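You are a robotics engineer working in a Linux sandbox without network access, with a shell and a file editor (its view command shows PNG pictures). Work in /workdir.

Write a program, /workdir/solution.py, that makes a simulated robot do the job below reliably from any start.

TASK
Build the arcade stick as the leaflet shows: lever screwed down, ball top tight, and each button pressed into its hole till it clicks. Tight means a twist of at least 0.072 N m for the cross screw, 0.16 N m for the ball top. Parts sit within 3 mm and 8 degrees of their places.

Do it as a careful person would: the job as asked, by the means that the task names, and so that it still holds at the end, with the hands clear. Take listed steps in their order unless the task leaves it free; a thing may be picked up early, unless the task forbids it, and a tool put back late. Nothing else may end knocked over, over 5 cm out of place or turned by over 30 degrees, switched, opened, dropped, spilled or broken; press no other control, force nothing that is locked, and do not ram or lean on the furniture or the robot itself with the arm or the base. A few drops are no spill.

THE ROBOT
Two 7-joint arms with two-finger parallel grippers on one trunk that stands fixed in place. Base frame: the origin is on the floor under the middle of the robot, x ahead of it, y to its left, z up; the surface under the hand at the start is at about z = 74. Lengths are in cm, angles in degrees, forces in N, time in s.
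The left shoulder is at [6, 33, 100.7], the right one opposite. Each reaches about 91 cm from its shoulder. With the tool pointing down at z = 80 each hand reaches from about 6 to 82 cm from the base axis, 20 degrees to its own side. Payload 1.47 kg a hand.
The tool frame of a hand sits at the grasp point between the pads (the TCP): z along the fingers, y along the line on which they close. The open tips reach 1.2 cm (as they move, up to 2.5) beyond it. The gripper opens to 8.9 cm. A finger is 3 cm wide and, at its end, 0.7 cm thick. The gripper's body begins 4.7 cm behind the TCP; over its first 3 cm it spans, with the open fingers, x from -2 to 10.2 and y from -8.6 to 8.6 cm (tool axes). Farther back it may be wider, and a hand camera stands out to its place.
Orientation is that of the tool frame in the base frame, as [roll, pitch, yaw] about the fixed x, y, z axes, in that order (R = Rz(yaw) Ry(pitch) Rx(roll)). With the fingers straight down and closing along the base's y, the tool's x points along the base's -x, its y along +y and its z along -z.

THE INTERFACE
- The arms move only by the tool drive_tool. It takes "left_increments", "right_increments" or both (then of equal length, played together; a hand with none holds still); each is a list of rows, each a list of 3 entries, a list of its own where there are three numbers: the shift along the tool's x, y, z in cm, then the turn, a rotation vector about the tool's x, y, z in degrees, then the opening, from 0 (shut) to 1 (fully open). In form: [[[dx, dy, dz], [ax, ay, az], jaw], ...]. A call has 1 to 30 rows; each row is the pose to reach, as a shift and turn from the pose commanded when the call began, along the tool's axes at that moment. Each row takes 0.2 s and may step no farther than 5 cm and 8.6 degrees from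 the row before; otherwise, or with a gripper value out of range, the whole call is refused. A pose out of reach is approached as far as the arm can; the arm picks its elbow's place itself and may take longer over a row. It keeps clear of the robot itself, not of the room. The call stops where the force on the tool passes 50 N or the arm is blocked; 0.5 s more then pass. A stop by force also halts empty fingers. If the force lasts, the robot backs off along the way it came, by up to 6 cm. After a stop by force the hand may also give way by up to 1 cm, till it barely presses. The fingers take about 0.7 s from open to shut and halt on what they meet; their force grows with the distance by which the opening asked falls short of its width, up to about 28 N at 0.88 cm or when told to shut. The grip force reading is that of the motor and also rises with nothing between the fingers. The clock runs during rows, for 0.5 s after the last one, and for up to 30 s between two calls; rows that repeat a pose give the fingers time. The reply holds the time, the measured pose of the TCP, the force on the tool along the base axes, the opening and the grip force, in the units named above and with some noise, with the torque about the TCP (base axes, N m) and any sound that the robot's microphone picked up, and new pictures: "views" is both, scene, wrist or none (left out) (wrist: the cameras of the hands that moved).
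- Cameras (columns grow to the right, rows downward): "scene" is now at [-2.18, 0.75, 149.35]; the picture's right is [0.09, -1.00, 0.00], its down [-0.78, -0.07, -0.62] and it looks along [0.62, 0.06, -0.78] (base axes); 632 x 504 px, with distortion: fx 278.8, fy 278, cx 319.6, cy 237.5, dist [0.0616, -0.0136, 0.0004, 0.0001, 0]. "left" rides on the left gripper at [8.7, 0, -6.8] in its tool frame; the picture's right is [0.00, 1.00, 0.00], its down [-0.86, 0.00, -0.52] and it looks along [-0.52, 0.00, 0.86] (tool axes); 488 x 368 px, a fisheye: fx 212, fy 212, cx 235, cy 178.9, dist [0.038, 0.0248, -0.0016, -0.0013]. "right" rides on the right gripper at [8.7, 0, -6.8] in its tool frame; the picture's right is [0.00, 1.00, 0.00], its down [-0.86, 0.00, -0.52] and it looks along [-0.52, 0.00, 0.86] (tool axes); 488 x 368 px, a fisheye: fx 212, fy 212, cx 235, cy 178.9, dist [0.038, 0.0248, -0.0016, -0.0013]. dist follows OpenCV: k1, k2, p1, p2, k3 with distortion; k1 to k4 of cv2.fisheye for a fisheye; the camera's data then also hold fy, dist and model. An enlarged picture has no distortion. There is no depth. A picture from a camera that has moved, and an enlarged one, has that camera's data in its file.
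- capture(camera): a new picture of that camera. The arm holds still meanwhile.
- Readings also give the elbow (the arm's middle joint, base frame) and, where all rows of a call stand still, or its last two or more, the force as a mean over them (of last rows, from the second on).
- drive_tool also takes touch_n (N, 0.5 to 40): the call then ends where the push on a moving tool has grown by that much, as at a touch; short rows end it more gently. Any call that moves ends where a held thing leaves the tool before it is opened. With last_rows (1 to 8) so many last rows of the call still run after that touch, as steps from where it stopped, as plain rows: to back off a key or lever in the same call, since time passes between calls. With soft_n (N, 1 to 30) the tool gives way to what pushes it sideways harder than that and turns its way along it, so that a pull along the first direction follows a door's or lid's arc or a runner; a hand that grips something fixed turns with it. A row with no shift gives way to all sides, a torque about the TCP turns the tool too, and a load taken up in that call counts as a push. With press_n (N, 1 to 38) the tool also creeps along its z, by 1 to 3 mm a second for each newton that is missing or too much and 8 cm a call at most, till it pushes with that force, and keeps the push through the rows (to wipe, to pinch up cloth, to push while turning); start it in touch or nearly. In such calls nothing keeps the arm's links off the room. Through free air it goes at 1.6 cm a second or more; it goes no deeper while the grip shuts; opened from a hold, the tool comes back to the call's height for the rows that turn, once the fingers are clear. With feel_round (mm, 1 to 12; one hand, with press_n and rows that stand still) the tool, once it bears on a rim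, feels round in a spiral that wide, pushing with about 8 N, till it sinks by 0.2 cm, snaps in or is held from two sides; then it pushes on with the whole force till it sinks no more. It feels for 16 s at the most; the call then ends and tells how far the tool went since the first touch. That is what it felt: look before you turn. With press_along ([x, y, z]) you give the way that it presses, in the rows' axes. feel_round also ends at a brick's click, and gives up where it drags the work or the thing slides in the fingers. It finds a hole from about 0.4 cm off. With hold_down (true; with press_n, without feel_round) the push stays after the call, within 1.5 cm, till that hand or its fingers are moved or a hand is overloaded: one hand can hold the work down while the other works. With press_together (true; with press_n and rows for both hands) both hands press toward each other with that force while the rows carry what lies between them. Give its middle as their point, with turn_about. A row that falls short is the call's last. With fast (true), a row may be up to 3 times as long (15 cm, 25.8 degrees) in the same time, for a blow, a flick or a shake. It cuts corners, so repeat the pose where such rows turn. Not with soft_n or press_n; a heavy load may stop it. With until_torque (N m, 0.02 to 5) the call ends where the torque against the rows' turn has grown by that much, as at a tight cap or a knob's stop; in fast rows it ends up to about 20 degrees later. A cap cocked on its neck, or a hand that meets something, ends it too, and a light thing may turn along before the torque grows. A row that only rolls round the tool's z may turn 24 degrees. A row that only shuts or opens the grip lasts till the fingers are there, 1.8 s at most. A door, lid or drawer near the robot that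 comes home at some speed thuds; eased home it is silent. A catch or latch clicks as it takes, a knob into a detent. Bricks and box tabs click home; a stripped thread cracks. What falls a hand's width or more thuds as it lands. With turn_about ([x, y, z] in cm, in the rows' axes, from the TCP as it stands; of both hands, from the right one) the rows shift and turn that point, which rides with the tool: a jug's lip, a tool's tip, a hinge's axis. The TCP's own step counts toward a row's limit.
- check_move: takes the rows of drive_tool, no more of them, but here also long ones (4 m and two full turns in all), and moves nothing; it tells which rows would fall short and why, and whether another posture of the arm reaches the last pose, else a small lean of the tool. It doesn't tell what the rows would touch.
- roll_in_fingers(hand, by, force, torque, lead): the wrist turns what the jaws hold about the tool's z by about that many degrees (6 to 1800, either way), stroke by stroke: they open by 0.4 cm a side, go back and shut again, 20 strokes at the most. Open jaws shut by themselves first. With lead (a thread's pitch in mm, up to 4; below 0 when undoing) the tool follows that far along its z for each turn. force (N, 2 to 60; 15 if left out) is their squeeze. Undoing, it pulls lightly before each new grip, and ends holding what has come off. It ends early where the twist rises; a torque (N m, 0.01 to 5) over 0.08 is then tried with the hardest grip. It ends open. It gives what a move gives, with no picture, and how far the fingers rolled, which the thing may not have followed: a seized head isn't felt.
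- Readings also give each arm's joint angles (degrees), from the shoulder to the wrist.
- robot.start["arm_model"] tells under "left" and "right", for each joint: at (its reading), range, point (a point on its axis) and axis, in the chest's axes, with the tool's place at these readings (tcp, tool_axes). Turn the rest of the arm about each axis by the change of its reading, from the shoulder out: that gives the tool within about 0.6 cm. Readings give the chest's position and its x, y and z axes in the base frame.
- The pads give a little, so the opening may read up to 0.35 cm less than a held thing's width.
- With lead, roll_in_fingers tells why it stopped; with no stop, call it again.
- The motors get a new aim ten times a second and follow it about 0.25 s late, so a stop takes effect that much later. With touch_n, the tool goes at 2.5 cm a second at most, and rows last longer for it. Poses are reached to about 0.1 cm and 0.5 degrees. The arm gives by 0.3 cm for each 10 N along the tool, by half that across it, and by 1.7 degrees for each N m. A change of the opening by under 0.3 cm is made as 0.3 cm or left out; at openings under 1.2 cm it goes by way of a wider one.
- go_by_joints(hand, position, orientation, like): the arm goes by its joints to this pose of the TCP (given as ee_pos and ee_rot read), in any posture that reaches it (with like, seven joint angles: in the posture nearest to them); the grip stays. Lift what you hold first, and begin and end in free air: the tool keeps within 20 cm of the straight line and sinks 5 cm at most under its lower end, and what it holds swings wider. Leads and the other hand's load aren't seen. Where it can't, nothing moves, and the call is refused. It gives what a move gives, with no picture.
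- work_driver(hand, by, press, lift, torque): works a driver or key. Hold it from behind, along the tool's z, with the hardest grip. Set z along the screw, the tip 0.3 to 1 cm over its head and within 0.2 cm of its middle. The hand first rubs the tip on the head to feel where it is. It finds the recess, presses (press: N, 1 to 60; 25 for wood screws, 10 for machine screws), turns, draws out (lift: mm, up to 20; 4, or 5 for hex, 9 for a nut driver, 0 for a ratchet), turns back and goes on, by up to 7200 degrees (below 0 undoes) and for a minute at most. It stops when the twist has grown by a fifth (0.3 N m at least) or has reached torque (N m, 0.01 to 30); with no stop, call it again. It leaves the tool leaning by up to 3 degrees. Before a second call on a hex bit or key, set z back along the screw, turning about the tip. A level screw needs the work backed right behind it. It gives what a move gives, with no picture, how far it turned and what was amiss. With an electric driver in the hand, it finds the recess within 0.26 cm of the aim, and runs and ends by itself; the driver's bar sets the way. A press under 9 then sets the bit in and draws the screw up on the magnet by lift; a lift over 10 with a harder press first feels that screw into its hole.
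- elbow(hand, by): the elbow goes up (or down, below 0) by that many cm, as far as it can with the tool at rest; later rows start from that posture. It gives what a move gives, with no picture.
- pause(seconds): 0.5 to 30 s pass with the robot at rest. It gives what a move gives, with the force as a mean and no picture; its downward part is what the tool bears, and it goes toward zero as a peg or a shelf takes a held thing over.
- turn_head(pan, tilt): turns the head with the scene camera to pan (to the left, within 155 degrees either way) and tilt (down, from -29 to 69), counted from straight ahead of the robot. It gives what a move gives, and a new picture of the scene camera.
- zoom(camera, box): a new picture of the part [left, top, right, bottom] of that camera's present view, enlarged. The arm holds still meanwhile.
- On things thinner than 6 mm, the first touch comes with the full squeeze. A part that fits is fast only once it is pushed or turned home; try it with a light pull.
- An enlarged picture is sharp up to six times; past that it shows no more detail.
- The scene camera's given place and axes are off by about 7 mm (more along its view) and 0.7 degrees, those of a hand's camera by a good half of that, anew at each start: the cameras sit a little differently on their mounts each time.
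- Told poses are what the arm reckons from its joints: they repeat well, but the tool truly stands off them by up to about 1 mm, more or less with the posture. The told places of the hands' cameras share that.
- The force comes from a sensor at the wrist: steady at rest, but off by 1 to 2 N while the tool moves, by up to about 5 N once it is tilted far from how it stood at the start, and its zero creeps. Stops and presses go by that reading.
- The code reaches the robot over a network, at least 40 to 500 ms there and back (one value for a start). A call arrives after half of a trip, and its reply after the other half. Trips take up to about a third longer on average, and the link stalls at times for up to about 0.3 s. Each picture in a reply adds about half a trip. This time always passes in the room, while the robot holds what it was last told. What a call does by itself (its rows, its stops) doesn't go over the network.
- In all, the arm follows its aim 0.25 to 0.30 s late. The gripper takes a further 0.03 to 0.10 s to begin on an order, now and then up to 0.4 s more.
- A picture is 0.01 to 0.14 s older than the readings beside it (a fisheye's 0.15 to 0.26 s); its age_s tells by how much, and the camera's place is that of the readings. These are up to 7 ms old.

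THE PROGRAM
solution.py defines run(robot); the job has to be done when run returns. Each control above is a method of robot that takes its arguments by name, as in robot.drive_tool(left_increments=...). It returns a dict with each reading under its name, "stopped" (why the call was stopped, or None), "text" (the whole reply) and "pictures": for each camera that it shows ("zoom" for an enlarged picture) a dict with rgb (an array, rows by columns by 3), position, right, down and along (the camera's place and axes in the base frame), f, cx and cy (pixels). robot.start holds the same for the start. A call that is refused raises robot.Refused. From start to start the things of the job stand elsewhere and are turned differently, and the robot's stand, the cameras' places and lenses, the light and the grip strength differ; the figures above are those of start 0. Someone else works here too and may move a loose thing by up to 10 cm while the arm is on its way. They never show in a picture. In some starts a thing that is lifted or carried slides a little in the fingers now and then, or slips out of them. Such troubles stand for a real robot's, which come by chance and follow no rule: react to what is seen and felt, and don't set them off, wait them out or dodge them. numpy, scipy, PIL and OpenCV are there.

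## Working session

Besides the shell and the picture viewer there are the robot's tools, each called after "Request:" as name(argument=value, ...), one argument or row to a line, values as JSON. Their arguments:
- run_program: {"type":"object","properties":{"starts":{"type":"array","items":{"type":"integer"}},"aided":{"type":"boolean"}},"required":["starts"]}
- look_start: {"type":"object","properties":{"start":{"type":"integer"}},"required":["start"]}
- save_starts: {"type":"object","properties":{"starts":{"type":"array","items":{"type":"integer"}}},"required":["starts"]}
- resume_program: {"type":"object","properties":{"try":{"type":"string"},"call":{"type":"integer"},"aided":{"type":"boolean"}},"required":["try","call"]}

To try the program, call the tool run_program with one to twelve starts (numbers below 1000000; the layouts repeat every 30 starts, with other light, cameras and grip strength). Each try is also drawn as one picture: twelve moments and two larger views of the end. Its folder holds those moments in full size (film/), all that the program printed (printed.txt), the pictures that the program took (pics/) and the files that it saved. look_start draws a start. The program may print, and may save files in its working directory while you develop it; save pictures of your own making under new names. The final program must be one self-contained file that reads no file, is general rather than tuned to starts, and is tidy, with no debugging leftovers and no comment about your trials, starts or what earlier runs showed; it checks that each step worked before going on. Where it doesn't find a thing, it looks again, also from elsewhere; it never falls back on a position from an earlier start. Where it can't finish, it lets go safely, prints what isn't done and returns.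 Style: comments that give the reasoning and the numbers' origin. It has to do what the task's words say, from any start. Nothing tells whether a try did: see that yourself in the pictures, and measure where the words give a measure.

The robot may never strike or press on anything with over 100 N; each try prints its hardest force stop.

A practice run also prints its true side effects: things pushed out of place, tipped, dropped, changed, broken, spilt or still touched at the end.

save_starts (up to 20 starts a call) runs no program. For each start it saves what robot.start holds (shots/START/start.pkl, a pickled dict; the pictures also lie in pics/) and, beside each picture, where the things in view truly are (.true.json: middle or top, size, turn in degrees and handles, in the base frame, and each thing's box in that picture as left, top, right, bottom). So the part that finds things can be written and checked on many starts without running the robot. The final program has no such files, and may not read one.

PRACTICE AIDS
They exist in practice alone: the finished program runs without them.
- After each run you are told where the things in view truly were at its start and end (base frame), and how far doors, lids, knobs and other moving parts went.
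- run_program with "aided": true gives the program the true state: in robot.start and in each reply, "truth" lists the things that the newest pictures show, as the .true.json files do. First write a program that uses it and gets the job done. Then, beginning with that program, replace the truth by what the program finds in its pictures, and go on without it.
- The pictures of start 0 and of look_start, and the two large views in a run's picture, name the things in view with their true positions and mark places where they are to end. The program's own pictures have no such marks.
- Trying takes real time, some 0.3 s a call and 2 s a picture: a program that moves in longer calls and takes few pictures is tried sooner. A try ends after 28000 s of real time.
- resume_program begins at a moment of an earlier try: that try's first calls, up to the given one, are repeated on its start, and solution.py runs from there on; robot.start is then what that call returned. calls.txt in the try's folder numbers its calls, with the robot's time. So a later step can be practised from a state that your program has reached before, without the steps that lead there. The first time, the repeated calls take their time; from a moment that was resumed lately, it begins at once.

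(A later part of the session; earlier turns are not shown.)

```bash
cd /workdir/dev; cat p4_find.py
```

```text
# ---------------------------------------------------------------- finding things on the table

class Kind:
    """How one kind of thing looks from above, and what room it takes.

    Standing on the table, its frame lies at height `z`. `flat` is its clearest outline, which lies
    in one level plane; `probe` are points in that plane that have its `colour`. It looks the same
    again when turned by `period` degrees (0 for a round thing). Upright it fills `prisms` (x, y, top,
    length, width, radius); carried or tipped over it lies within `spheres` (x, y, z, radius).
    """

    def __init__(self, solid, z, flat, probe, colour, period, prisms, spheres=NOTHING):
        self.solid, self.z, self.flat, self.probe = solid, z, flat, probe[:, 0]
        self.colour, self.period, self.prisms, self.spheres = np.array(colour), period, prisms, np.array(spheres)
        self.size, self.middle = np.linalg.norm(flat[:, 0, :2], axis=1).max(), flat[0, 0, 2] * UP

    def blocks(self, origin, axes):
        if axes[2, 2] < 0.9:
            centres = origin + self.spheres[:, :3] @ axes.T
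            return [Block(centre, centre[2] + radius, radius=radius) for centre, radius in zip(centres, self.spheres[:, 3])]
        return [Block(origin + axes @ [x, y, 0], origin[2] + top, length, width, bearing(axes[:, 0]), radius)
                for x, y, top, length, width, radius in self.prisms]


def ring(z, radius, count=24):
    return circle(z * UP, radius, count=count)


def button_kind(name, colour):
    radius = BUTTON_HOLES[name][1] - 0.04
    flat = np.vstack([ring(3.0, radius + 0.185), ring(3.0, radius - 0.21)])
    return Kind(button_solid(radius), TABLE, flat, ring(3.0, 0.6, 8), colour, 0,
                [(0, 0, BUTTON_HEIGHT, 0, 0, radius + 0.19)], [(0, 0, z, radius + 0.25) for z in (1.0, 2.2)])


def wooden_kind(length, width, top, colour, extras):
    flat = rectangle(top * UP, length, width, np.eye(3), 16)
    probe = rectangle(top * UP, length - 1.5, width - 1.2, np.eye(3), 4)
    return Kind(Solid(lines=flat), TABLE, flat, probe, colour, 180, [(0, 0, top, length, width, 0)] + extras)


# Colours are logarithms of ratios to the table's: brightness, red over green, blue over green.
BUTTON_COLOURS = dict(white=(0.45, 0.02, -0.02), grey=(-0.1, 0, 0), red=(-0.45, 1.05, 0.02),
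                      yellow=(0, 0.16, -1.1), green=(-0.3, -0.6, -0.5), blue=(-0.25, -0.4, 0.5),
                      orange=(-0.15, 0.55, -0.72), pink=(0.24, 0.42, 0.17))
BLOCK_HEIGHT, RACK_HEIGHT, RACK_PEGS = 7.0, 1.6, (-6, -1.4)
SCREWS = ('first screw', 'second screw')
KINDS = {
    'case': Kind(case_solid(), CASE_TOP, case_solid().lines[::2], circle(SQUARE_HOLE, 4.5, count=8), (0.38, 0.04, -0.2),
                 360, [(0, 0, 0, CASE_LENGTH, CASE_WIDTH, 0)]),
    'driver': Kind(DRIVER, DRIVER_TIP, DRIVER_TOP, ring(21.8, 1.3, 8), (-0.42, -0.63, -0.43), 90,
                   [(0, 0, DRIVER_LENGTH, DRIVER_SIDE, DRIVER_SIDE, 0), (0, 0, 11, 1.2, 6.8, 0)],
                   [(0, 0, z, 0.6) for z in (0.5, 2, 3.5, 5, 6.5)] + [(0, 0, 8.5, 1.6), (0, 0, 11.5, 3.5), (0, 0, 15, 3)]),
    'block': wooden_kind(10.5, 7, BLOCK_HEIGHT, (-0.16, 0.18, -0.35), []),
    'rack': wooden_kind(16, 5, RACK_HEIGHT, (-0.05, 0.15, -0.22), [(x, 0, 3.3, 0, 0, 0.5) for x in RACK_PEGS]),
    'washer': Kind(WASHER, WASHER_TOP, ring(0, WASHER_RADIUS), ring(0, 1.2, 8), (-0.75, 0, 0), 0,
                   [(0, 0, 0, 0, 0, WASHER_RADIUS)], [(*point, 0.6) for point in ring(-0.1, 1.35, 8)[:, 0]]),
    'lever': Kind(LEVER, TABLE, np.vstack([PLATE_OUTLINE, ring(PLATE_TOP, 0.9, 16)]), ring(PLATE_TOP, 0.7, 8),
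                  (-0.65, 0, 0), 180, [(0, 0, PLATE_TOP, PLATE_WIDTH, PLATE_LENGTH, 0), (0, 0, LEVER_HEIGHT, 0, 0, 0.5)],
                  [(0, 0, 1.7, 2.5), (0, 0, 6.4, 1.1)] + [(x, y, 3.1, 1.4) for x in (-1.2, 1.2) for y in (-3.4, 3.4)]),
    **{name: button_kind(name, colour) for name, colour in BUTTON_COLOURS.items()},
    'ball': Kind(Ball, TABLE + BALL_RADIUS, ring(0, BALL_RADIUS + 0.05), ring(0, 1.1, 8), (-0.62, 1.2, 0.04), 0,
                 [(0, 0, BALL_RADIUS, 0, 0, BALL_RADIUS)], [(0, 0, 0, BALL_RADIUS)]),
    **{name: Kind(SCREW, TABLE + 0.45, ring(-0.48, 1.0), ring(0, 0.1), (0, 0, 0), 360,
                  [(0, 0, 0.45, 0, 0, HEAD_RADIUS)], [(0, 0, 0.1, 0.55), (0, 0, -0.9, 0.55)]) for name in SCREWS}}


def tints(view):
    """Each pixel's colour against the table's, which fills most of any wide view."""
    logs = np.log(view.rgb + 10)
    red, green, blue = np.moveaxis(logs - np.median(logs[::8, ::8], (0, 1)), 2, 0)
    return np.dstack([(red + green + blue) / 3, red - green, blue - green]).astype(np.float32)


def likeness(tint, colour):
    """How well tints match a colour, from 0 to 1. Gloss takes up to two fifths off a colour's strength."""
    spread = np.r_[0.18, 0.1, 0.1] + 0.25 * np.abs([min(colour[0], 0), colour[1], colour[2]])
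    return np.exp(-0.5 * (((tint - colour) / spread) ** 2).sum(-1)).astype(np.float32)


def uncovered(view, blocks, margin):
    """A picture that is 1 where none of these blocks, grown by `margin`, is in the way, else 0."""
    free = np.ones(view.rgb.shape[:2], np.float32)
    for block in blocks:
        out = circle(np.zeros(3), 1.0, count=16)[:, 0, :2]
        rim = block.centre[:2] + (np.sign(out) * block.half + out * (block.radius + margin)) @ block.axes.T
        corners = np.vstack([np.c_[rim, np.full(len(rim), z)] for z in (TABLE, block.top + margin)])
        if ((corners - view.eye) @ view.axes[:, 2]).min() > 1:
            cv2.fillConvexPoly(free, cv2.convexHull(view.project(corners).astype(np.int32)), 0)
    return free


# The part of the table that the arms can work on.
WORK_LOW, WORK_HIGH = np.array([24.0, -68.0]), np.array([98.0, 68.0])


def level_grid(view, z, grain, low, high):
    """Points of a level plane, between `low` and `high`, as far as the view may show them."""
    rows, columns = view.rgb.shape[:2]
    corners = view.on_plane([(0, 0), (columns, 0), (0, rows), (columns, rows)], z)[:, :2]
    low, high = np.maximum(low, corners.min(0)), np.minimum(high, corners.max(0))
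    x, y = np.meshgrid(*(np.arange(a, b, grain) for a, b in zip(low, high)), indexing='ij')
    return np.dstack([x, y, np.full_like(x, z)])


def sweep(view, kind, others, low, high):
    """Slides and turns a kind's flat outline over a view. Returns the three best poses, as (origin, axes)."""
    grain = 0.15 if kind.size < 3 else 0.3
    points = level_grid(view, kind.z + kind.flat[0, 0, 2], grain, low - kind.size, high + kind.size)
    if min(points.shape[:2]) < 8:
        return []
    pixels = view.project(points)
    free = view.colours(pixels, uncovered(view, others, 0)) * view.shows(pixels)
    border = math.ceil(kind.size / grain) + 1
    edges = np.pad(edge_maps(view.colours(pixels), 1.0) * free, ((0, 0), (border, border), (border, border)))
    alike = np.pad(likeness(view.colours(pixels, tints(view)), kind.colour) * free, border)
    rows, columns = free.shape

    def mean_at(images, offsets):
        starts = np.round(offsets[:, :2] / grain).astype(int) + border
        return sum(image[r:r + rows, c:c + columns] for image, (r, c) in zip(images, starts)) / len(starts)

    yaws = np.arange(0, max(kind.period, 1), 2 * math.degrees(grain / kind.size))
    best, best_yaw = np.zeros(free.shape), np.zeros(free.shape)
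    for yaw in yaws:
        axes = turn(yaw * UP)
        flat = kind.flat @ axes.T
        ways = np.round(np.arctan2(-flat[:, 1, 1], flat[:, 1, 0]) * EDGE_WAYS / np.pi).astype(int) % EDGE_WAYS
        score = mean_at([edges[way] for way in ways], flat[:, 0]) * np.sqrt(mean_at([alike] * len(kind.probe), kind.probe @ axes.T))
        best_yaw[score > best] = yaw
        best = np.maximum(best, score)
    best *= ((points[..., :2] >= low) & (points[..., :2] <= high)).all(-1)
    poses = []
    while len(poses) < 3 and best.max() > 0.08:
        peak = np.unravel_index(best.argmax(), best.shape)
        poses.append((at_height(points[peak], kind.z), turn(best_yaw[peak] * UP)))
        best[np.linalg.norm(points - points[peak], axis=2) < 2.5] = 0
    return poses


def sightings(views, kind, others, low=WORK_LOW, high=WORK_HIGH):
    """Where the views may show a thing of this kind: (score, origin, axes), best first."""
    found = []
    for view in views:
        tint = tints(view)
        for origin, axes in sweep(view, kind, others, low, high):
            turns = (-4, -2, -1, 0, 1, 2, 4) if kind.period else (0,)
            score, origin, axes = search(view, kind.solid, [(origin, turn(a * UP) @ axes) for a in turns], 0.6, 0.1)
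            origin, axes, share = settle([view], kind.solid, origin, axes, 0.2 * LEVEL, [UP] if kind.period else [], (0.15,))
            colours = view.colours(view.project(origin + kind.probe @ axes.T)[None], tint)
            found.append((score * share * math.sqrt(likeness(colours, kind.colour).mean()), origin, axes))
    return sorted(found, key=lambda item: -item[0])


# The leaflet is an A3 sheet that leans back by 27 degrees. Its frame lies in the middle of its lower edge.
LEAFLET_AXES = turn([63, 0, 0])
LEAFLET = Solid(lines=rectangle(14.85 * LEAFLET_AXES[:, 1], 42, 29.7, LEAFLET_AXES, 24), rising=-1)


def leaflet_blocks(origin, axes):
    """Steps that enclose the sheet and the stand behind it, with 1 cm to spare for the error of its pose."""
    steps = np.linspace(0, 29.7, 9)[:, None] * LEAFLET_AXES[:, 1]
    return [Block(origin + axes[:, 1] * (front[1] + 20) / 2, TABLE + top[2], 42, 20 - front[1], bearing(axes[:, 0]), 1.0)
            for front, top in zip(steps[:-1], steps[1:])]


def find_leaflet(overview, views):
    """The leaflet's pose: roughly from the head camera, which sees all of it, then from the hands' views."""
    poses = [(np.array([x, y, TABLE]), turn(yaw * UP))
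             for x in range(72, 100, 8) for y in range(-40, 41, 8) for yaw in range(-120, -59, 3)]
    _, origin, axes = search(overview, LEAFLET, poses, 4, 0.4)
    origin, axes, _ = settle([overview], LEAFLET, origin, axes, LEVEL, [2 * UP], (0.8, 0.4))
    poses = [(origin, turn(a * UP) @ axes) for a in (-1, 0, 1)]
    _, place, turned = max((search(view, LEAFLET, poses, 3, 0.15) for view in views), key=lambda item: item[0])
    # The hands see its lower edge only, which tells how far off it stands but not how far to the side.
    return settle(views, LEAFLET, origin + (place - origin) @ axes[:, 1] * axes[:, 1], turned,
                  2 * LEVEL, [2 * UP], (2.5, 1.0, 0.5))[:2]


def specks(views, blocks, low=WORK_LOW, high=WORK_HIGH):
    """Places where something as small as a screw lies on the bare table: (strength, place), best first."""
    found, grain = [], 0.1
    for view in views:
        points = level_grid(view, TABLE + 0.35, grain, low - 3, high + 3)
        if min(points.shape[:2]) < 30:
            continue
        pixels = view.project(points)
        tint = view.colours(pixels, tints(view))
        free = view.colours(pixels, uncovered(view, blocks, 0.45)) * view.shows(pixels, 6)
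        # A median over 3 cm keeps shadows and edges, and wipes out a screw.
        light = np.clip(128 + 100 * tint[..., 0], 0, 255).astype(np.uint8)
        plain = (cv2.medianBlur(light, 31).astype(np.float32) - 128) / 100
        odd = np.abs(tint[..., 0] - plain)
        strength = cv2.GaussianBlur(odd * free, (0, 0), 0.35 / grain)
        peaks = (strength == ndimage.maximum_filter(strength, 15)) & (strength > 0.03)
        round_about = np.round(circle(np.zeros(3), 1.6 / grain, count=16)[:, 0, :2]).astype(int)
        for peak in np.argwhere(peaks):
            rows, columns = np.clip(peak + round_about, 0, np.array(free.shape) - 1).T
            bare = (odd[rows, columns] < 0.1) & (np.abs(tint[rows, columns]) < [0.5, 0.08, 0.08]).all(1)
            place = points[tuple(peak)]
            if (low <= place[:2]).all() and (place[:2] <= high).all() and not behind_hand(view, place + ring(0, 1.0, 8)[:, 0]).any():
                found.append((strength[tuple(peak)] * bare.mean() ** 2, place))
    return sorted(found, key=lambda item: -item[0])
```

```bash
cd /workdir/dev; cat p5_bench.py
```

```text
# ---------------------------------------------------------------- what lies where

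# Where each part's frame ends up, in the case's frame.
SEATS = {'lever': SQUARE_HOLE - 3.0 * UP, 'washer': SQUARE_HOLE + 0.9 * UP, 'ball': SQUARE_HOLE + 5.1 * UP,
         **{name: hole + 0.25 * UP for name, hole in zip(SCREWS, SCREW_HOLES)},
         **{name: hole - 2.5 * UP for name, (hole, _) in BUTTON_HOLES.items()}}

# Where the hands' cameras go to look the table over (y is mirrored for the right one). The second
# set sees into what the tall things hide from the first.
SCANS = (((42, 42), (68, 42), (68, 14), (42, 14)), ((36, 28), (54, 54), (77, 32), (71, 3), (55, 26)))
SCAN_HEIGHT = 114

LEAST_SCORE = 0.14      # of a sighting in a wide view; the grey button on the grey table gets about 0.2
LEAST_SHARE = 0.35      # of an outline in a close view; an outline in the wrong place gets under 0.3


class Held:
    """A part in a hand: its pose in the tool frame, and the Grip that it was taken by."""

    def __init__(self, name, grip, origin, axes):
        self.name, self.grip, self.origin, self.axes = name, grip, origin, axes

    def spheres(self):
        spheres = KINDS[self.name].spheres
        return np.c_[self.origin + spheres[:, :3] @ self.axes.T, spheres[:, 3]]

    def pose(self, hand):
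        return hand.to_base(self.origin), hand.axes @ self.axes

    def tool_poses(self, origins, axes):
        """The poses of the tool that bring the part to these poses."""
        tools = axes @ self.axes.T
        return origins - tools @ self.origin, tools


class Bench:
    """What is known of the things on the table, and the looking that keeps it up to date."""

    def __init__(self, robot):
        self.robot, self.room, self.poses = robot, Room(), {}
        self.placed = []        # the parts that sit in the case, and so move with it
        self.missed = []        # (name, place) of sightings that a close look did not bear out
        self.surveys = 0
        self.hands = self.left, self.right = [Hand(robot, name, self.room) for name in ('left', 'right')]
        for hand, partner in (self.hands, self.hands[::-1]):
            hand.camera, hand.partner = Camera(robot, hand.name, hand), partner
        self.head = Camera(robot, 'scene')

    def put(self, name, origin, axes):
        self.poses[name], self.room[name] = (origin, axes), KINDS[name].blocks(origin, axes)
        for part in self.placed if name == 'case' else ():
            self.put(part, *self.seat(part))

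    def forget(self, name):
        self.poses.pop(name, None)
        self.room.pop(name, None)

    def pose(self, name):
        if name not in self.poses:
            raise Failed(f'the {name} is nowhere to be seen')
        return self.poses[name]

    def middle(self, name):
        origin, axes = self.pose(name)
        return origin + axes @ KINDS[name].middle

    def seat(self, name):
        origin, axes = self.pose('case')
        return origin + axes @ SEATS[name], axes

    def nearer_hand(self, point):
        return self.left if point[1] > 0 else self.right

    # ---- close looks

    def in_sight(self, eyes, name):
        """Which of these camera places have a free line of sight to a thing."""
        point = self.middle(name) + 0.5 * UP
        line = point + np.linspace(0.05, 1, 24)[:, None, None] * (eyes - point)
        return self.room.distance(line, skip=[name]).min(0) > 0.3

    def peer(self, hand, name, away_from=None):
        """Takes a hand's camera to a close, free view of a thing, if asked a different one than before."""
        point = self.middle(name)
        outward = bearing(point - hand.arm.shoulder)
        options = [(height, tool_axes(outward + facing, lean)) for height in (7, 11, 16, 22)
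                   for lean in (25, 10, 40, 55) for facing in (0, -40, 40, -80, 80, -120, 120)]
        tools = np.array([tool for _, tool in options])
        positions = point + np.outer([height for height, _ in options], UP) - 2 * tools[:, :, 2]
        eyes, hand.opening = hand.camera.eyes(positions, tools), hand.opening if hand.held else FULL_OPEN
        good = (hand.rate(positions, tools, hand.opening) > 2) & self.in_sight(eyes, name)
        if away_from is not None:
            good &= np.linalg.norm((eyes - away_from)[:, :2], axis=1) > 6
        return any(hand.travel(positions[k], tools[k]) for k in np.flatnonzero(good)[:4])

    def sight(self, hand, name, span=1.0, focus=None):
        """Measures a thing, or its part round `focus`, from where the hand is. It may lie up to `span` off."""
        kind, (origin, axes) = KINDS[name], self.pose(name)
        solid = case_solid(self.placed) if name == 'case' else kind.solid
        view = hand.camera.look(self.middle(name) if focus is None else focus, min(kind.size, 8) + span + 0.6)
        turns = range(-8, 9, 2) if kind.period else (0,)
        grain = float(np.clip(kind.size / 25, 0.04, 0.12))
        _, origin, axes = search(view, solid, [(origin, turn(a * UP) @ axes) for a in turns], span, grain)
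        origin, axes, share = settle([view], solid, origin, axes, np.diag([0.15, 0.15, 0.05]),
                                     [2 * UP] if kind.period else [], (2.5 * grain, 1.2 * grain, 0.6 * grain))
        if share < LEAST_SHARE:
            self.missed.append((name, self.middle(name)))
            raise Failed(f'the {name} is not where it was')
        self.put(name, origin, axes)

    def sight_held(self, hand):
        """Measures how a part sits in the fingers; it may have slid down, or turned between the pads."""
        held, kind = hand.held, KINDS[hand.held.name]
        origin, axes = held.pose(hand)
        middle, radius = (17.5 * UP, 8) if held.name == 'driver' else (kind.spheres[:, :3].mean(0), kind.size + 0.7)
        view = hand.camera.look(origin + axes @ middle, radius)
        view.load = NOTHING
        along, across, down = hand.axes.T
        tilts = {'ball': [0], 'driver': range(-6, 7)}.get(held.name, range(-21, 22, 3))
        poses = [(origin + (axes - turned) @ held.grip.point, turned) for turned in turn(np.outer(tilts, across)) @ axes]
        grain = float(np.clip(kind.size / 40, 0.025, 0.08))
        _, origin, axes = search(view, kind.solid, poses, 12 * grain, grain, np.array([across / 6, UP]))
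        origin, axes, share = settle([view], kind.solid, origin, axes, [0.12 * along, 0.05 * across, 0.08 * down],
                                     [3 * across, 0.7 * along] if len(tilts) > 1 else [], (2.5 * grain, 1.5 * grain, grain),
                                     held.grip.point)
        if share < LEAST_SHARE:
            raise Failed(f'the {held.name} does not sit in the fingers as it should')
        held.origin, held.axes = hand.to_tool(origin), hand.axes.T @ axes

    def height_over_seat(self, hand, name, most):
        """How far above its seat a part is seen, if it is there within `most`; else None."""
        kind, (seat, axes) = KINDS[name], self.seat(name)
        view = hand.camera.look(seat + kind.middle + most / 2 * UP, kind.size + most / 2 + 0.6)
        grain = float(np.clip(kind.size / 40, 0.025, 0.08))
        _, origin, _ = search(view, kind.solid, [(seat + most / 2 * UP, axes)], most / 2 + 0.15, grain,
                              np.array([hand.axes[:, 1] / 5, UP]))
        origin, _, share = settle([view], kind.solid, origin, axes, np.diag([0.05, 0.05, 0.15]), [], (2 * grain, grain))
        return origin[2] - seat[2] if share > LEAST_SHARE and level_gap(origin, seat) < 0.3 else None

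    # ---- looking the whole table over

    def scan(self, places):
        """Wide views from above, by hand."""
        views = {hand: [] for hand in self.hands}
        for hand in self.hands:
            hand.opening = hand.opening if hand.held else FULL_OPEN
            for x, y in places:
                eye = np.array([x, y * hand.arm.side, SCAN_HEIGHT])
                tool = tool_axes(bearing(eye - hand.arm.shoulder), 15)
                if hand.travel(eye - tool @ hand.camera.mount[0], tool):
                    views[hand].append(hand.camera.look(at_height(eye, TABLE), 20))
        return views

    def find(self, name, views, skip=()):
        """Takes the best sighting of a thing. Each time that a close look missed it there halves a place's score."""
        found = [(score / 2 ** sum(name == other and level_gap(origin, place) < 1.5 for other, place in self.missed), origin, axes)
                 for score, origin, axes in sightings(views, KINDS[name], self.room.blocks(skip)) if score > LEAST_SCORE]
        if found:
            self.put(name, *max(found, key=lambda item: item[0])[1:])

    def survey(self):
        """Finds anew all that is neither in the case nor in a hand."""
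        if not self.surveys:
            # Till the tall things are found, all is taken to be as high as the driver, and the leaflet behind.
            self.room['unknown'] = [Block((50, 0), 97, 60, 160), Block((100, 0), 101, 40, 160)]
        for hand in self.hands:
            hand.rest()
        overviews = [self.head.look(np.array(point), radius)
                     for point, radius in (((60.0, 30, 85), 38), ((60.0, -30, 85), 38), ((88.0, 3, 86), 45))]
        by_hand = self.scan(SCANS[self.surveys % 2])
        views = sum(by_hand.values(), [])
        in_hand = [hand.held.name for hand in self.hands if hand.held]
        for name in KINDS:
            if name not in self.placed:
                self.forget(name)
        self.room.pop('unknown', None)
        self.find('case', views, skip=self.placed)
        if 'leaflet' not in self.room:
            self.room['leaflet'] = leaflet_blocks(*find_leaflet(overviews[2], views))
        if 'driver' not in in_hand:
            self.find('driver', overviews[:2], skip=list(self.room))
            # The head camera may be 3 cm off.
            self.room['driver'] = [Block(self.middle('driver'), DRIVER_TIP + DRIVER_LENGTH, radius=6)]
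        for hand in self.hands:
            if not hand.camera.error.any():
                self.put('case', *calibrate(hand, *self.pose('case'), by_hand[hand]))
        self.surveys += 1
        if 'driver' not in in_hand:
            self.find_driver(views)
        for more in (True, False):
            self.find_parts(views, in_hand)
            if more and any(name not in self.poses and name not in in_hand for name in KINDS):
                views = views + sum(self.scan(SCANS[self.surveys % 2]).values(), [])
            else:
                break

    def find_driver(self, views):
        """Measures the driver from close by. Its square top leaves two ways for the block under it to lie."""
        hand = self.nearer_hand(self.middle('driver'))
        if not self.peer(hand, 'driver'):
            raise Failed('the driver cannot be looked at')
        self.sight(hand, 'driver', span=4)
        origin, axes = self.pose('driver')

        def score(turned):
            pose = at_height(origin, TABLE), turned
            return sum(search(view, KINDS['block'].solid, [pose], 0.5, 0.1)[0] for view in views
                       if view.shows(view.project(origin)))

        axes = max((axes, turn(90 * UP) @ axes), key=score)
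        self.put('driver', origin, axes)
        self.put('block', at_height(origin, TABLE), axes)

    def find_parts(self, views, in_hand):
        # Large things come first, since each thing that is found is ruled out for the rest.
        for name in KINDS:
            if name not in (*self.poses, *in_hand, *SCREWS):
                self.find(name, views, skip=['rack'] if name == 'washer' else [])
        if 'rack' in self.poses and 'washer' in self.poses and 'washer' not in self.placed:
            origin, axes = self.poses['rack']
            if (self.middle('washer') - origin) @ axes[:, 0] > 0:
                self.put('rack', origin, turn(180 * UP) @ axes)
        self.tell_red_from_ball(views)
        self.find_screws(views, in_hand)

    def tell_red_from_ball(self, views):
        """The two are alike in colour and size, so both outlines are tried in both places."""
        pair = ('red', 'ball')
        if any(name in self.placed or name not in self.poses for name in pair):
            return

        def roundness(place):
            scores = [[search(view, KINDS[name].solid, [(at_height(place, KINDS[name].z), np.eye(3))], 1.0, 0.1)[0]
                       for name in pair] for view in views if view.shows(view.project(place), 30)]
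            return np.mean([ball - red for red, ball in scores] or [0])

        places = [self.middle(name) for name in pair]
        if roundness(places[0]) > roundness(places[1]):
            for name, place in zip(pair, places[::-1]):
                self.put(name, at_height(place, KINDS[name].z), np.eye(3))

    def find_screws(self, views, in_hand):
        """A screw is a mere speck in a wide view, so the likeliest specks are looked at from close by."""
        tried = []
        for strength, place in specks(views, self.room.blocks()):
            missing = [name for name in SCREWS if name not in (*self.poses, *in_hand)]
            if not missing or strength < 0.06 or len(tried) == 6:
                return
            known = tried + [self.middle(name) for name in SCREWS if name in self.poses]
            if all(level_gap(place, other) > 1.3 for other in known):
                tried.append(place)
                self.inspect_screw(missing[0], place)

    def inspect_screw(self, name, place):
        """Finds which way a screw lies, from two sides. Forgets it if there is none."""
        hand, views = self.nearer_hand(place), []
        self.put(name, *lying_screw(place, 0))
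        while len(views) < 2 and self.peer(hand, name, views[0].eye if views else None):
            views.append(hand.camera.look(at_height(place, TABLE + 0.4), 2.0))
        self.forget(name)
        poses = [lying_screw(place, yaw) for yaw in range(0, 360, 8)]
        if views:
            best = max(zip(*(trials(view, SCREW, poses, 0.8, 0.04) for view in views)),
                       key=lambda items: sum(item[0] for item in items))
            origin, axes, share = settle(views, SCREW, np.mean([item[1] for item in best], 0), best[0][2],
                                         np.diag([0.1, 0.1, 0.04]), [5 * UP], (0.12, 0.08, 0.05, 0.03))
            if share > LEAST_SHARE:
                self.put(name, origin, axes)
```

```bash
cd /workdir/dev; cat p6_handling.py
```

```text
# ---------------------------------------------------------------- taking, carrying and setting down

class Grip:
    """A way to take a part: its `point` comes to lie at `hold` in the tool frame.

    The fingers come down from `rise` above, `opening` apart, and should then read `width`. The tool
    may have any of `facings` (counted from the part's x, each at its cost) and of `leans`.
    """

    def __init__(self, point, hold, opening, width, facings, leans=(0,), rise=4.0, costs=0.0):
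        self.point, self.hold = np.array(point, float), np.array(hold, float)
        self.opening, self.width, self.facings, self.leans = opening, width, facings, leans
        self.rise, self.costs = rise, costs

    def poses(self, origin, axes, lean):
        tools = np.array([tool_axes(bearing(axes[:, 1]) - 90 + facing, lean) for facing in self.facings])
        return origin + axes @ self.point - tools @ self.hold, tools


ALL_ROUND = range(0, 360, 15)
FAR_LEANS = (0, 15, 30, 45, 60)     # each 15 degrees add about 5 cm of reach
# Round parts are held near the pads' lowest corner, so that a leaning hand still brings them far down.
RIM_HOLD = (-0.6, 0, 2.05)
# A screw is held by its head in that very corner, where its shank can swing clear of the pads.
HEAD_HOLD = (-1.12, 0, 2.09)


def button_grip(name, leans):
    flange = 2 * BUTTON_HOLES[name][1] + 0.3
    return Grip(2.62 * UP, RIM_HOLD, flange + 1.3, flange, ALL_ROUND, leans)


# The grips by which things can be put into their places ...
FITTING_GRIPS = {
    'lever': Grip(2.75 * UP, tip_reach(PLATE_WIDTH) * UP, 5.8, PLATE_WIDTH, (90, 270), rise=6.5),
    'driver': Grip(19.6 * UP, (0, 0, 0), 6.2, DRIVER_SIDE, (90, 270), rise=8.5),
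    'washer': Grip(-0.1 * UP, RIM_HOLD, 5.0, 3.7, ALL_ROUND, (0, 10, 20, 30)),
    'ball': Grip((0, 0, 0), 1.5 * UP, 5.0, 3.36, ALL_ROUND, rise=4.5),
    **{name: Grip(0.15 * UP, HEAD_HOLD, 2.2, 0.88, (0,)) for name in SCREWS},
    **{name: button_grip(name, (0, 10, 20, 30, 40)) for name in BUTTON_HOLES}}
# ... and the freer ones by which they can be fetched to where those are possible.
ASKEW = np.arange(-45, 46, 15)
MOVING_GRIPS = {
    'lever': Grip(5.6 * UP, (-0.4, 0, 1.8), 2.6, 0.9, ALL_ROUND, FAR_LEANS),
    'washer': FITTING_GRIPS['washer'],
    'ball': Grip((0, 0, 0), (-0.2, 0, 1.9), 5.0, 3.36, ALL_ROUND, FAR_LEANS, rise=4.5),
    **{name: Grip(0.15 * UP, HEAD_HOLD, 2.4, 0.88, np.r_[ASKEW, ASKEW + 180], FAR_LEANS, costs=np.tile(np.abs(ASKEW) / 30, 2))
       for name in SCREWS},
    **{name: button_grip(name, FAR_LEANS) for name in BUTTON_HOLES}}


def merits(hand, positions, tools, width, rise, load=NOTHING, skip=()):
    """How good each of these working poses is, with the way down to it; minus infinity if it can't be had."""
    # The fingertips may be meant to touch down, so the pose itself is judged 0.45 higher.
    clear = np.minimum(hand.rate(positions + 0.45 * UP, tools, width, skip=skip),
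                       hand.rate(positions + rise * UP, tools, width, load, skip) - 0.5)
    away = (positions - hand.arm.shoulder)[:, :2]
    outward = (unit(away) * unit(tools[:, :2, 0])).sum(1)
    stretch = np.maximum(np.linalg.norm(away, axis=1) - 55, 0)
    return np.where(clear > 0.3, np.minimum(clear, 1.5) + 0.3 * outward - 0.02 * stretch, -np.inf)


class Targets:
    """Poses at any of which a part may be let go, coming down from `rise` above; each may have a bonus."""

    def __init__(self, origins, axes, rise, bonus=0.0):
        self.origins, self.axes, self.rise, self.bonus = np.broadcast_to(origins, (len(axes), 3)), axes, rise, bonus

    def merits(self, hand, held):
        return self.bonus + merits(hand, *held.tool_poses(self.origins, self.axes), held.grip.opening, self.rise,
                                   held.spheres(), [held.name])

    def approach(self, hand):
        """Carries the held part over the best of the poses, and returns that."""
        merit = self.merits(hand, hand.held)
        for k in np.argsort(-merit)[:6]:
            if merit[k] > -np.inf and hand.travel(*hand.held.tool_poses(self.origins[k] + self.rise * UP, self.axes[k])):
                return self.origins[k], self.axes[k]
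        raise Failed(f'the {hand.held.name} cannot be carried to its place')


def best_way(bench, name, grip, targets):
    """The hand, lean and facing by which a part is best taken and brought to a target; None if there is none."""
    origin, axes = bench.pose(name)
    best, way = -np.inf, None
    for hand in bench.hands:
        for lean in grip.leans:
            positions, tools = grip.poses(origin, axes, lean)
            taking = merits(hand, positions, tools, grip.opening, grip.rise, skip=[name]) - grip.costs - abs(lean) / 40
            k = taking.argmax()
            if taking[k] > -np.inf:
                held = Held(name, grip, (origin - positions[k]) @ tools[k], tools[k].T @ axes)
                merit = taking[k] + targets.merits(hand, held).max()
                if merit > best:
                    best, way = merit, (hand, lean, k)
    return way


def close_on(bench, name, grip, hand, lean, k):
    """Looks at a thing once more, comes down round it and shuts the fingers on it."""
    def pose(rise):
        positions, tools = grip.poses(*bench.pose(name), lean)
        return positions[k] + rise * UP, tools[k]

    from_above = bench.in_sight(hand.camera.eyes(*pose(grip.rise))[None], name)[0]
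    if not from_above and bench.peer(hand, name):
        bench.sight(hand, name)
    hand.opening = grip.opening
    hand.go(*pose(grip.rise))
    if from_above:
        bench.sight(hand, name, focus=pose(-2)[0] if name == 'case' else None)
    hand.move(*pose(grip.rise - 0.5))
    # The fingers must stand on the table to get a screw; the table's height is known to 0.1.
    position, tool = pose(-0.15 if name in SCREWS else 0)
    hand.lower(position, tool, slowly=0.5 if name in SCREWS else 0.1, touch_n=3 if name in SCREWS else 5)
    if hand.position[2] - position[2] > 0.45:
        raise Failed(f'the fingers met something on the way down to the {name}')
    if abs(hand.set_opening(0) - grip.width) > 0.33:
        hand.set_opening(grip.opening)
        raise Failed(f'the fingers did not get hold of the {name}')


def take(bench, name, grip, hand, lean, k):
    close_on(bench, name, grip, hand, lean, k)
    origin, axes = bench.pose(name)
    origin, axes = hand.to_tool(origin), hand.axes.T @ axes
    origin[1] -= (origin + axes @ grip.point)[1]        # the fingers have centred it
    hand.held = Held(name, grip, origin, axes)
    bench.forget(name)
    if hand.shift(grip.rise * UP, step=1.0) or abs(hand.width - grip.width) > 0.4:
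        raise Failed(f'the {name} did not come up with the hand')
    return hand


def let_go(hand, rise):
    """Opens just enough to free the part, and goes straight up."""
    hand.set_opening(hand.width + 0.9)
    hand.held = None
    hand.shift(rise * UP, step=1.0)


def resting_places(bench, name, user):
    """Targets for a part on free spots of the table where the hand `user` can take it upright."""
    kind = KINDS[name]
    spots = np.array([(x, y, TABLE) for x in range(36, 67, 3) for y in range(-36, 37, 3)], float)
    # The taller a thing is, the more room the hand needs beside it.
    free = np.min([block.level_distance(spots) - 0.3 * (block.top - TABLE) for block in bench.room.blocks([name])], 0)
    reach = np.linalg.norm((spots - user.arm.shoulder)[:, :2], axis=1)
    bonus = np.where((free > kind.size + 1) & (reach > 33) & (reach < 62), np.minimum(free - kind.size, 7) / 3, -np.inf)
    bonus -= 0.02 * np.abs(reach - 50)
    origins, axes, bonuses = [], [], []
    for _ in range(8):
        spot, outward = spots[bonus.argmax()], bearing(spots[bonus.argmax()] - user.arm.shoulder)
        # A screw is taken facing its head, and the wrist can't face the shoulder.
        for yaw in range(-120, 121, 30) if name in SCREWS else range(0, 360, 30):
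            pose = lying_screw(spot, outward + yaw) if name in SCREWS else (at_height(spot, kind.z), tipped(yaw, 0))
            for column, value in zip((origins, axes, bonuses), (*pose, bonus.max())):
                column.append(value)
        bonus[np.linalg.norm(spots - spot, axis=1) < 8] = -np.inf
    return Targets(np.array(origins), np.array(axes), 4.0, np.array(bonuses))


def set_down(bench, hand, targets):
    held = hand.held
    origin, axes = targets.approach(hand)
    position, tool = held.tool_poses(origin - 0.3 * UP, axes)
    hand.lower(position, tool, slowly=1.0, touch_n=3)
    if hand.position[2] - position[2] > 1.2:
        hand.shift(targets.rise * UP)
        raise Failed(f'the spot for the {held.name} is not free')
    let_go(hand, held.grip.rise)
    bench.put(held.name, origin, axes)


def shunt(bench, name, user):
    """Moves a part to a free spot within the upright reach of the hand `user`."""
    targets = resting_places(bench, name, user)
    way = best_way(bench, name, MOVING_GRIPS[name], targets)
    if way is None:
        raise Failed(f'neither hand can get at the {name}')
    hand = take(bench, name, MOVING_GRIPS[name], *way)
    set_down(bench, hand, targets)
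    if name in SCREWS:
        bench.inspect_screw(name, bench.middle(name))


def fetch(bench, name, targets):
    """Takes a part by its fitting grip, moving it first if that can't be done where it lies. Returns the hand."""
    for _ in range(3):
        way = best_way(bench, name, FITTING_GRIPS[name], targets)
        if way:
            return take(bench, name, FITTING_GRIPS[name], *way)
        if name not in MOVING_GRIPS:
            break
        shunt(bench, name, bench.nearer_hand(targets.origins[0]))
    raise Failed(f'the {name} cannot be taken so that it reaches its place')


# ---------------------------------------------------------------- putting one thing into another

class Mating:
    """How a part goes in: its leading point `tip` is taken `depth` past the mouth, and is in from `enough` on.

    The mouth is looked at with the tip `up` above it and `back` from the camera, clear of the line of sight.
    """

    def __init__(self, tip, depth, enough, up, back, yaws=ALL_ROUND):
        self.tip, self.depth, self.enough, self.up, self.back, self.yaws = tip * UP, depth, enough, up, back, yaws

    def targets(self, mouth, axes):
        return Targets(mouth - self.depth * UP - self.tip, turn(np.outer(self.yaws, UP)) @ axes, self.depth + 2.5)


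# Where to try after a miss, along and across the fingers: the cameras are least sure along them.
NUDGES = 0.1 * np.array([(0, 0), (0, 0), (1, 0), (-1, 0), (0, 0.8), (0, -0.8), (2, 0), (-2, 0)])


def line_up(bench, hand, mating, mouth, aim):
    """Looks at the held part and at the mouth. Returns the tool's pose that puts the tip into the mouth."""
    held, (point, axes) = hand.held, mouth()
    _, target = mating.targets(point, axes).approach(hand)
    yaw = target @ axes.T
    bench.sight_held(hand)
    position, tool = held.tool_poses(point - mating.tip, target)
    if not hand.travel(position + mating.up * UP - mating.back * heading(bearing(tool[:, 0])), tool):
        hand.go(position + 2.5 * UP, tool)
    point, axes = aim()
    return held.tool_poses(point - mating.tip, yaw @ axes)


def insert(bench, hand, mating, mouth, aim):
    """Lowers the held part into place. mouth() gives the mouth's pose as it is known, aim() after a new look."""
    for nudge in NUDGES:
        position, tool = line_up(bench, hand, mating, mouth, aim)
        position = position + nudge @ [heading(bearing(tool[:, 0]) + a) for a in (0, 90)]
        hand.move(position + max(hand.position[2] - position[2], 0.6) * UP, tool)
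        hand.move(position + 0.45 * UP, tool, step=0.7)
        hand.lower(position - mating.depth * UP, tool, slowly=mating.depth + 0.33, touch_n=4)
        if position[2] - hand.position[2] > mating.enough:
            return
        hand.move(at_height(hand.position, position[2] + 2.5))
    raise Failed(f'the {hand.held.name} would not go in')
```

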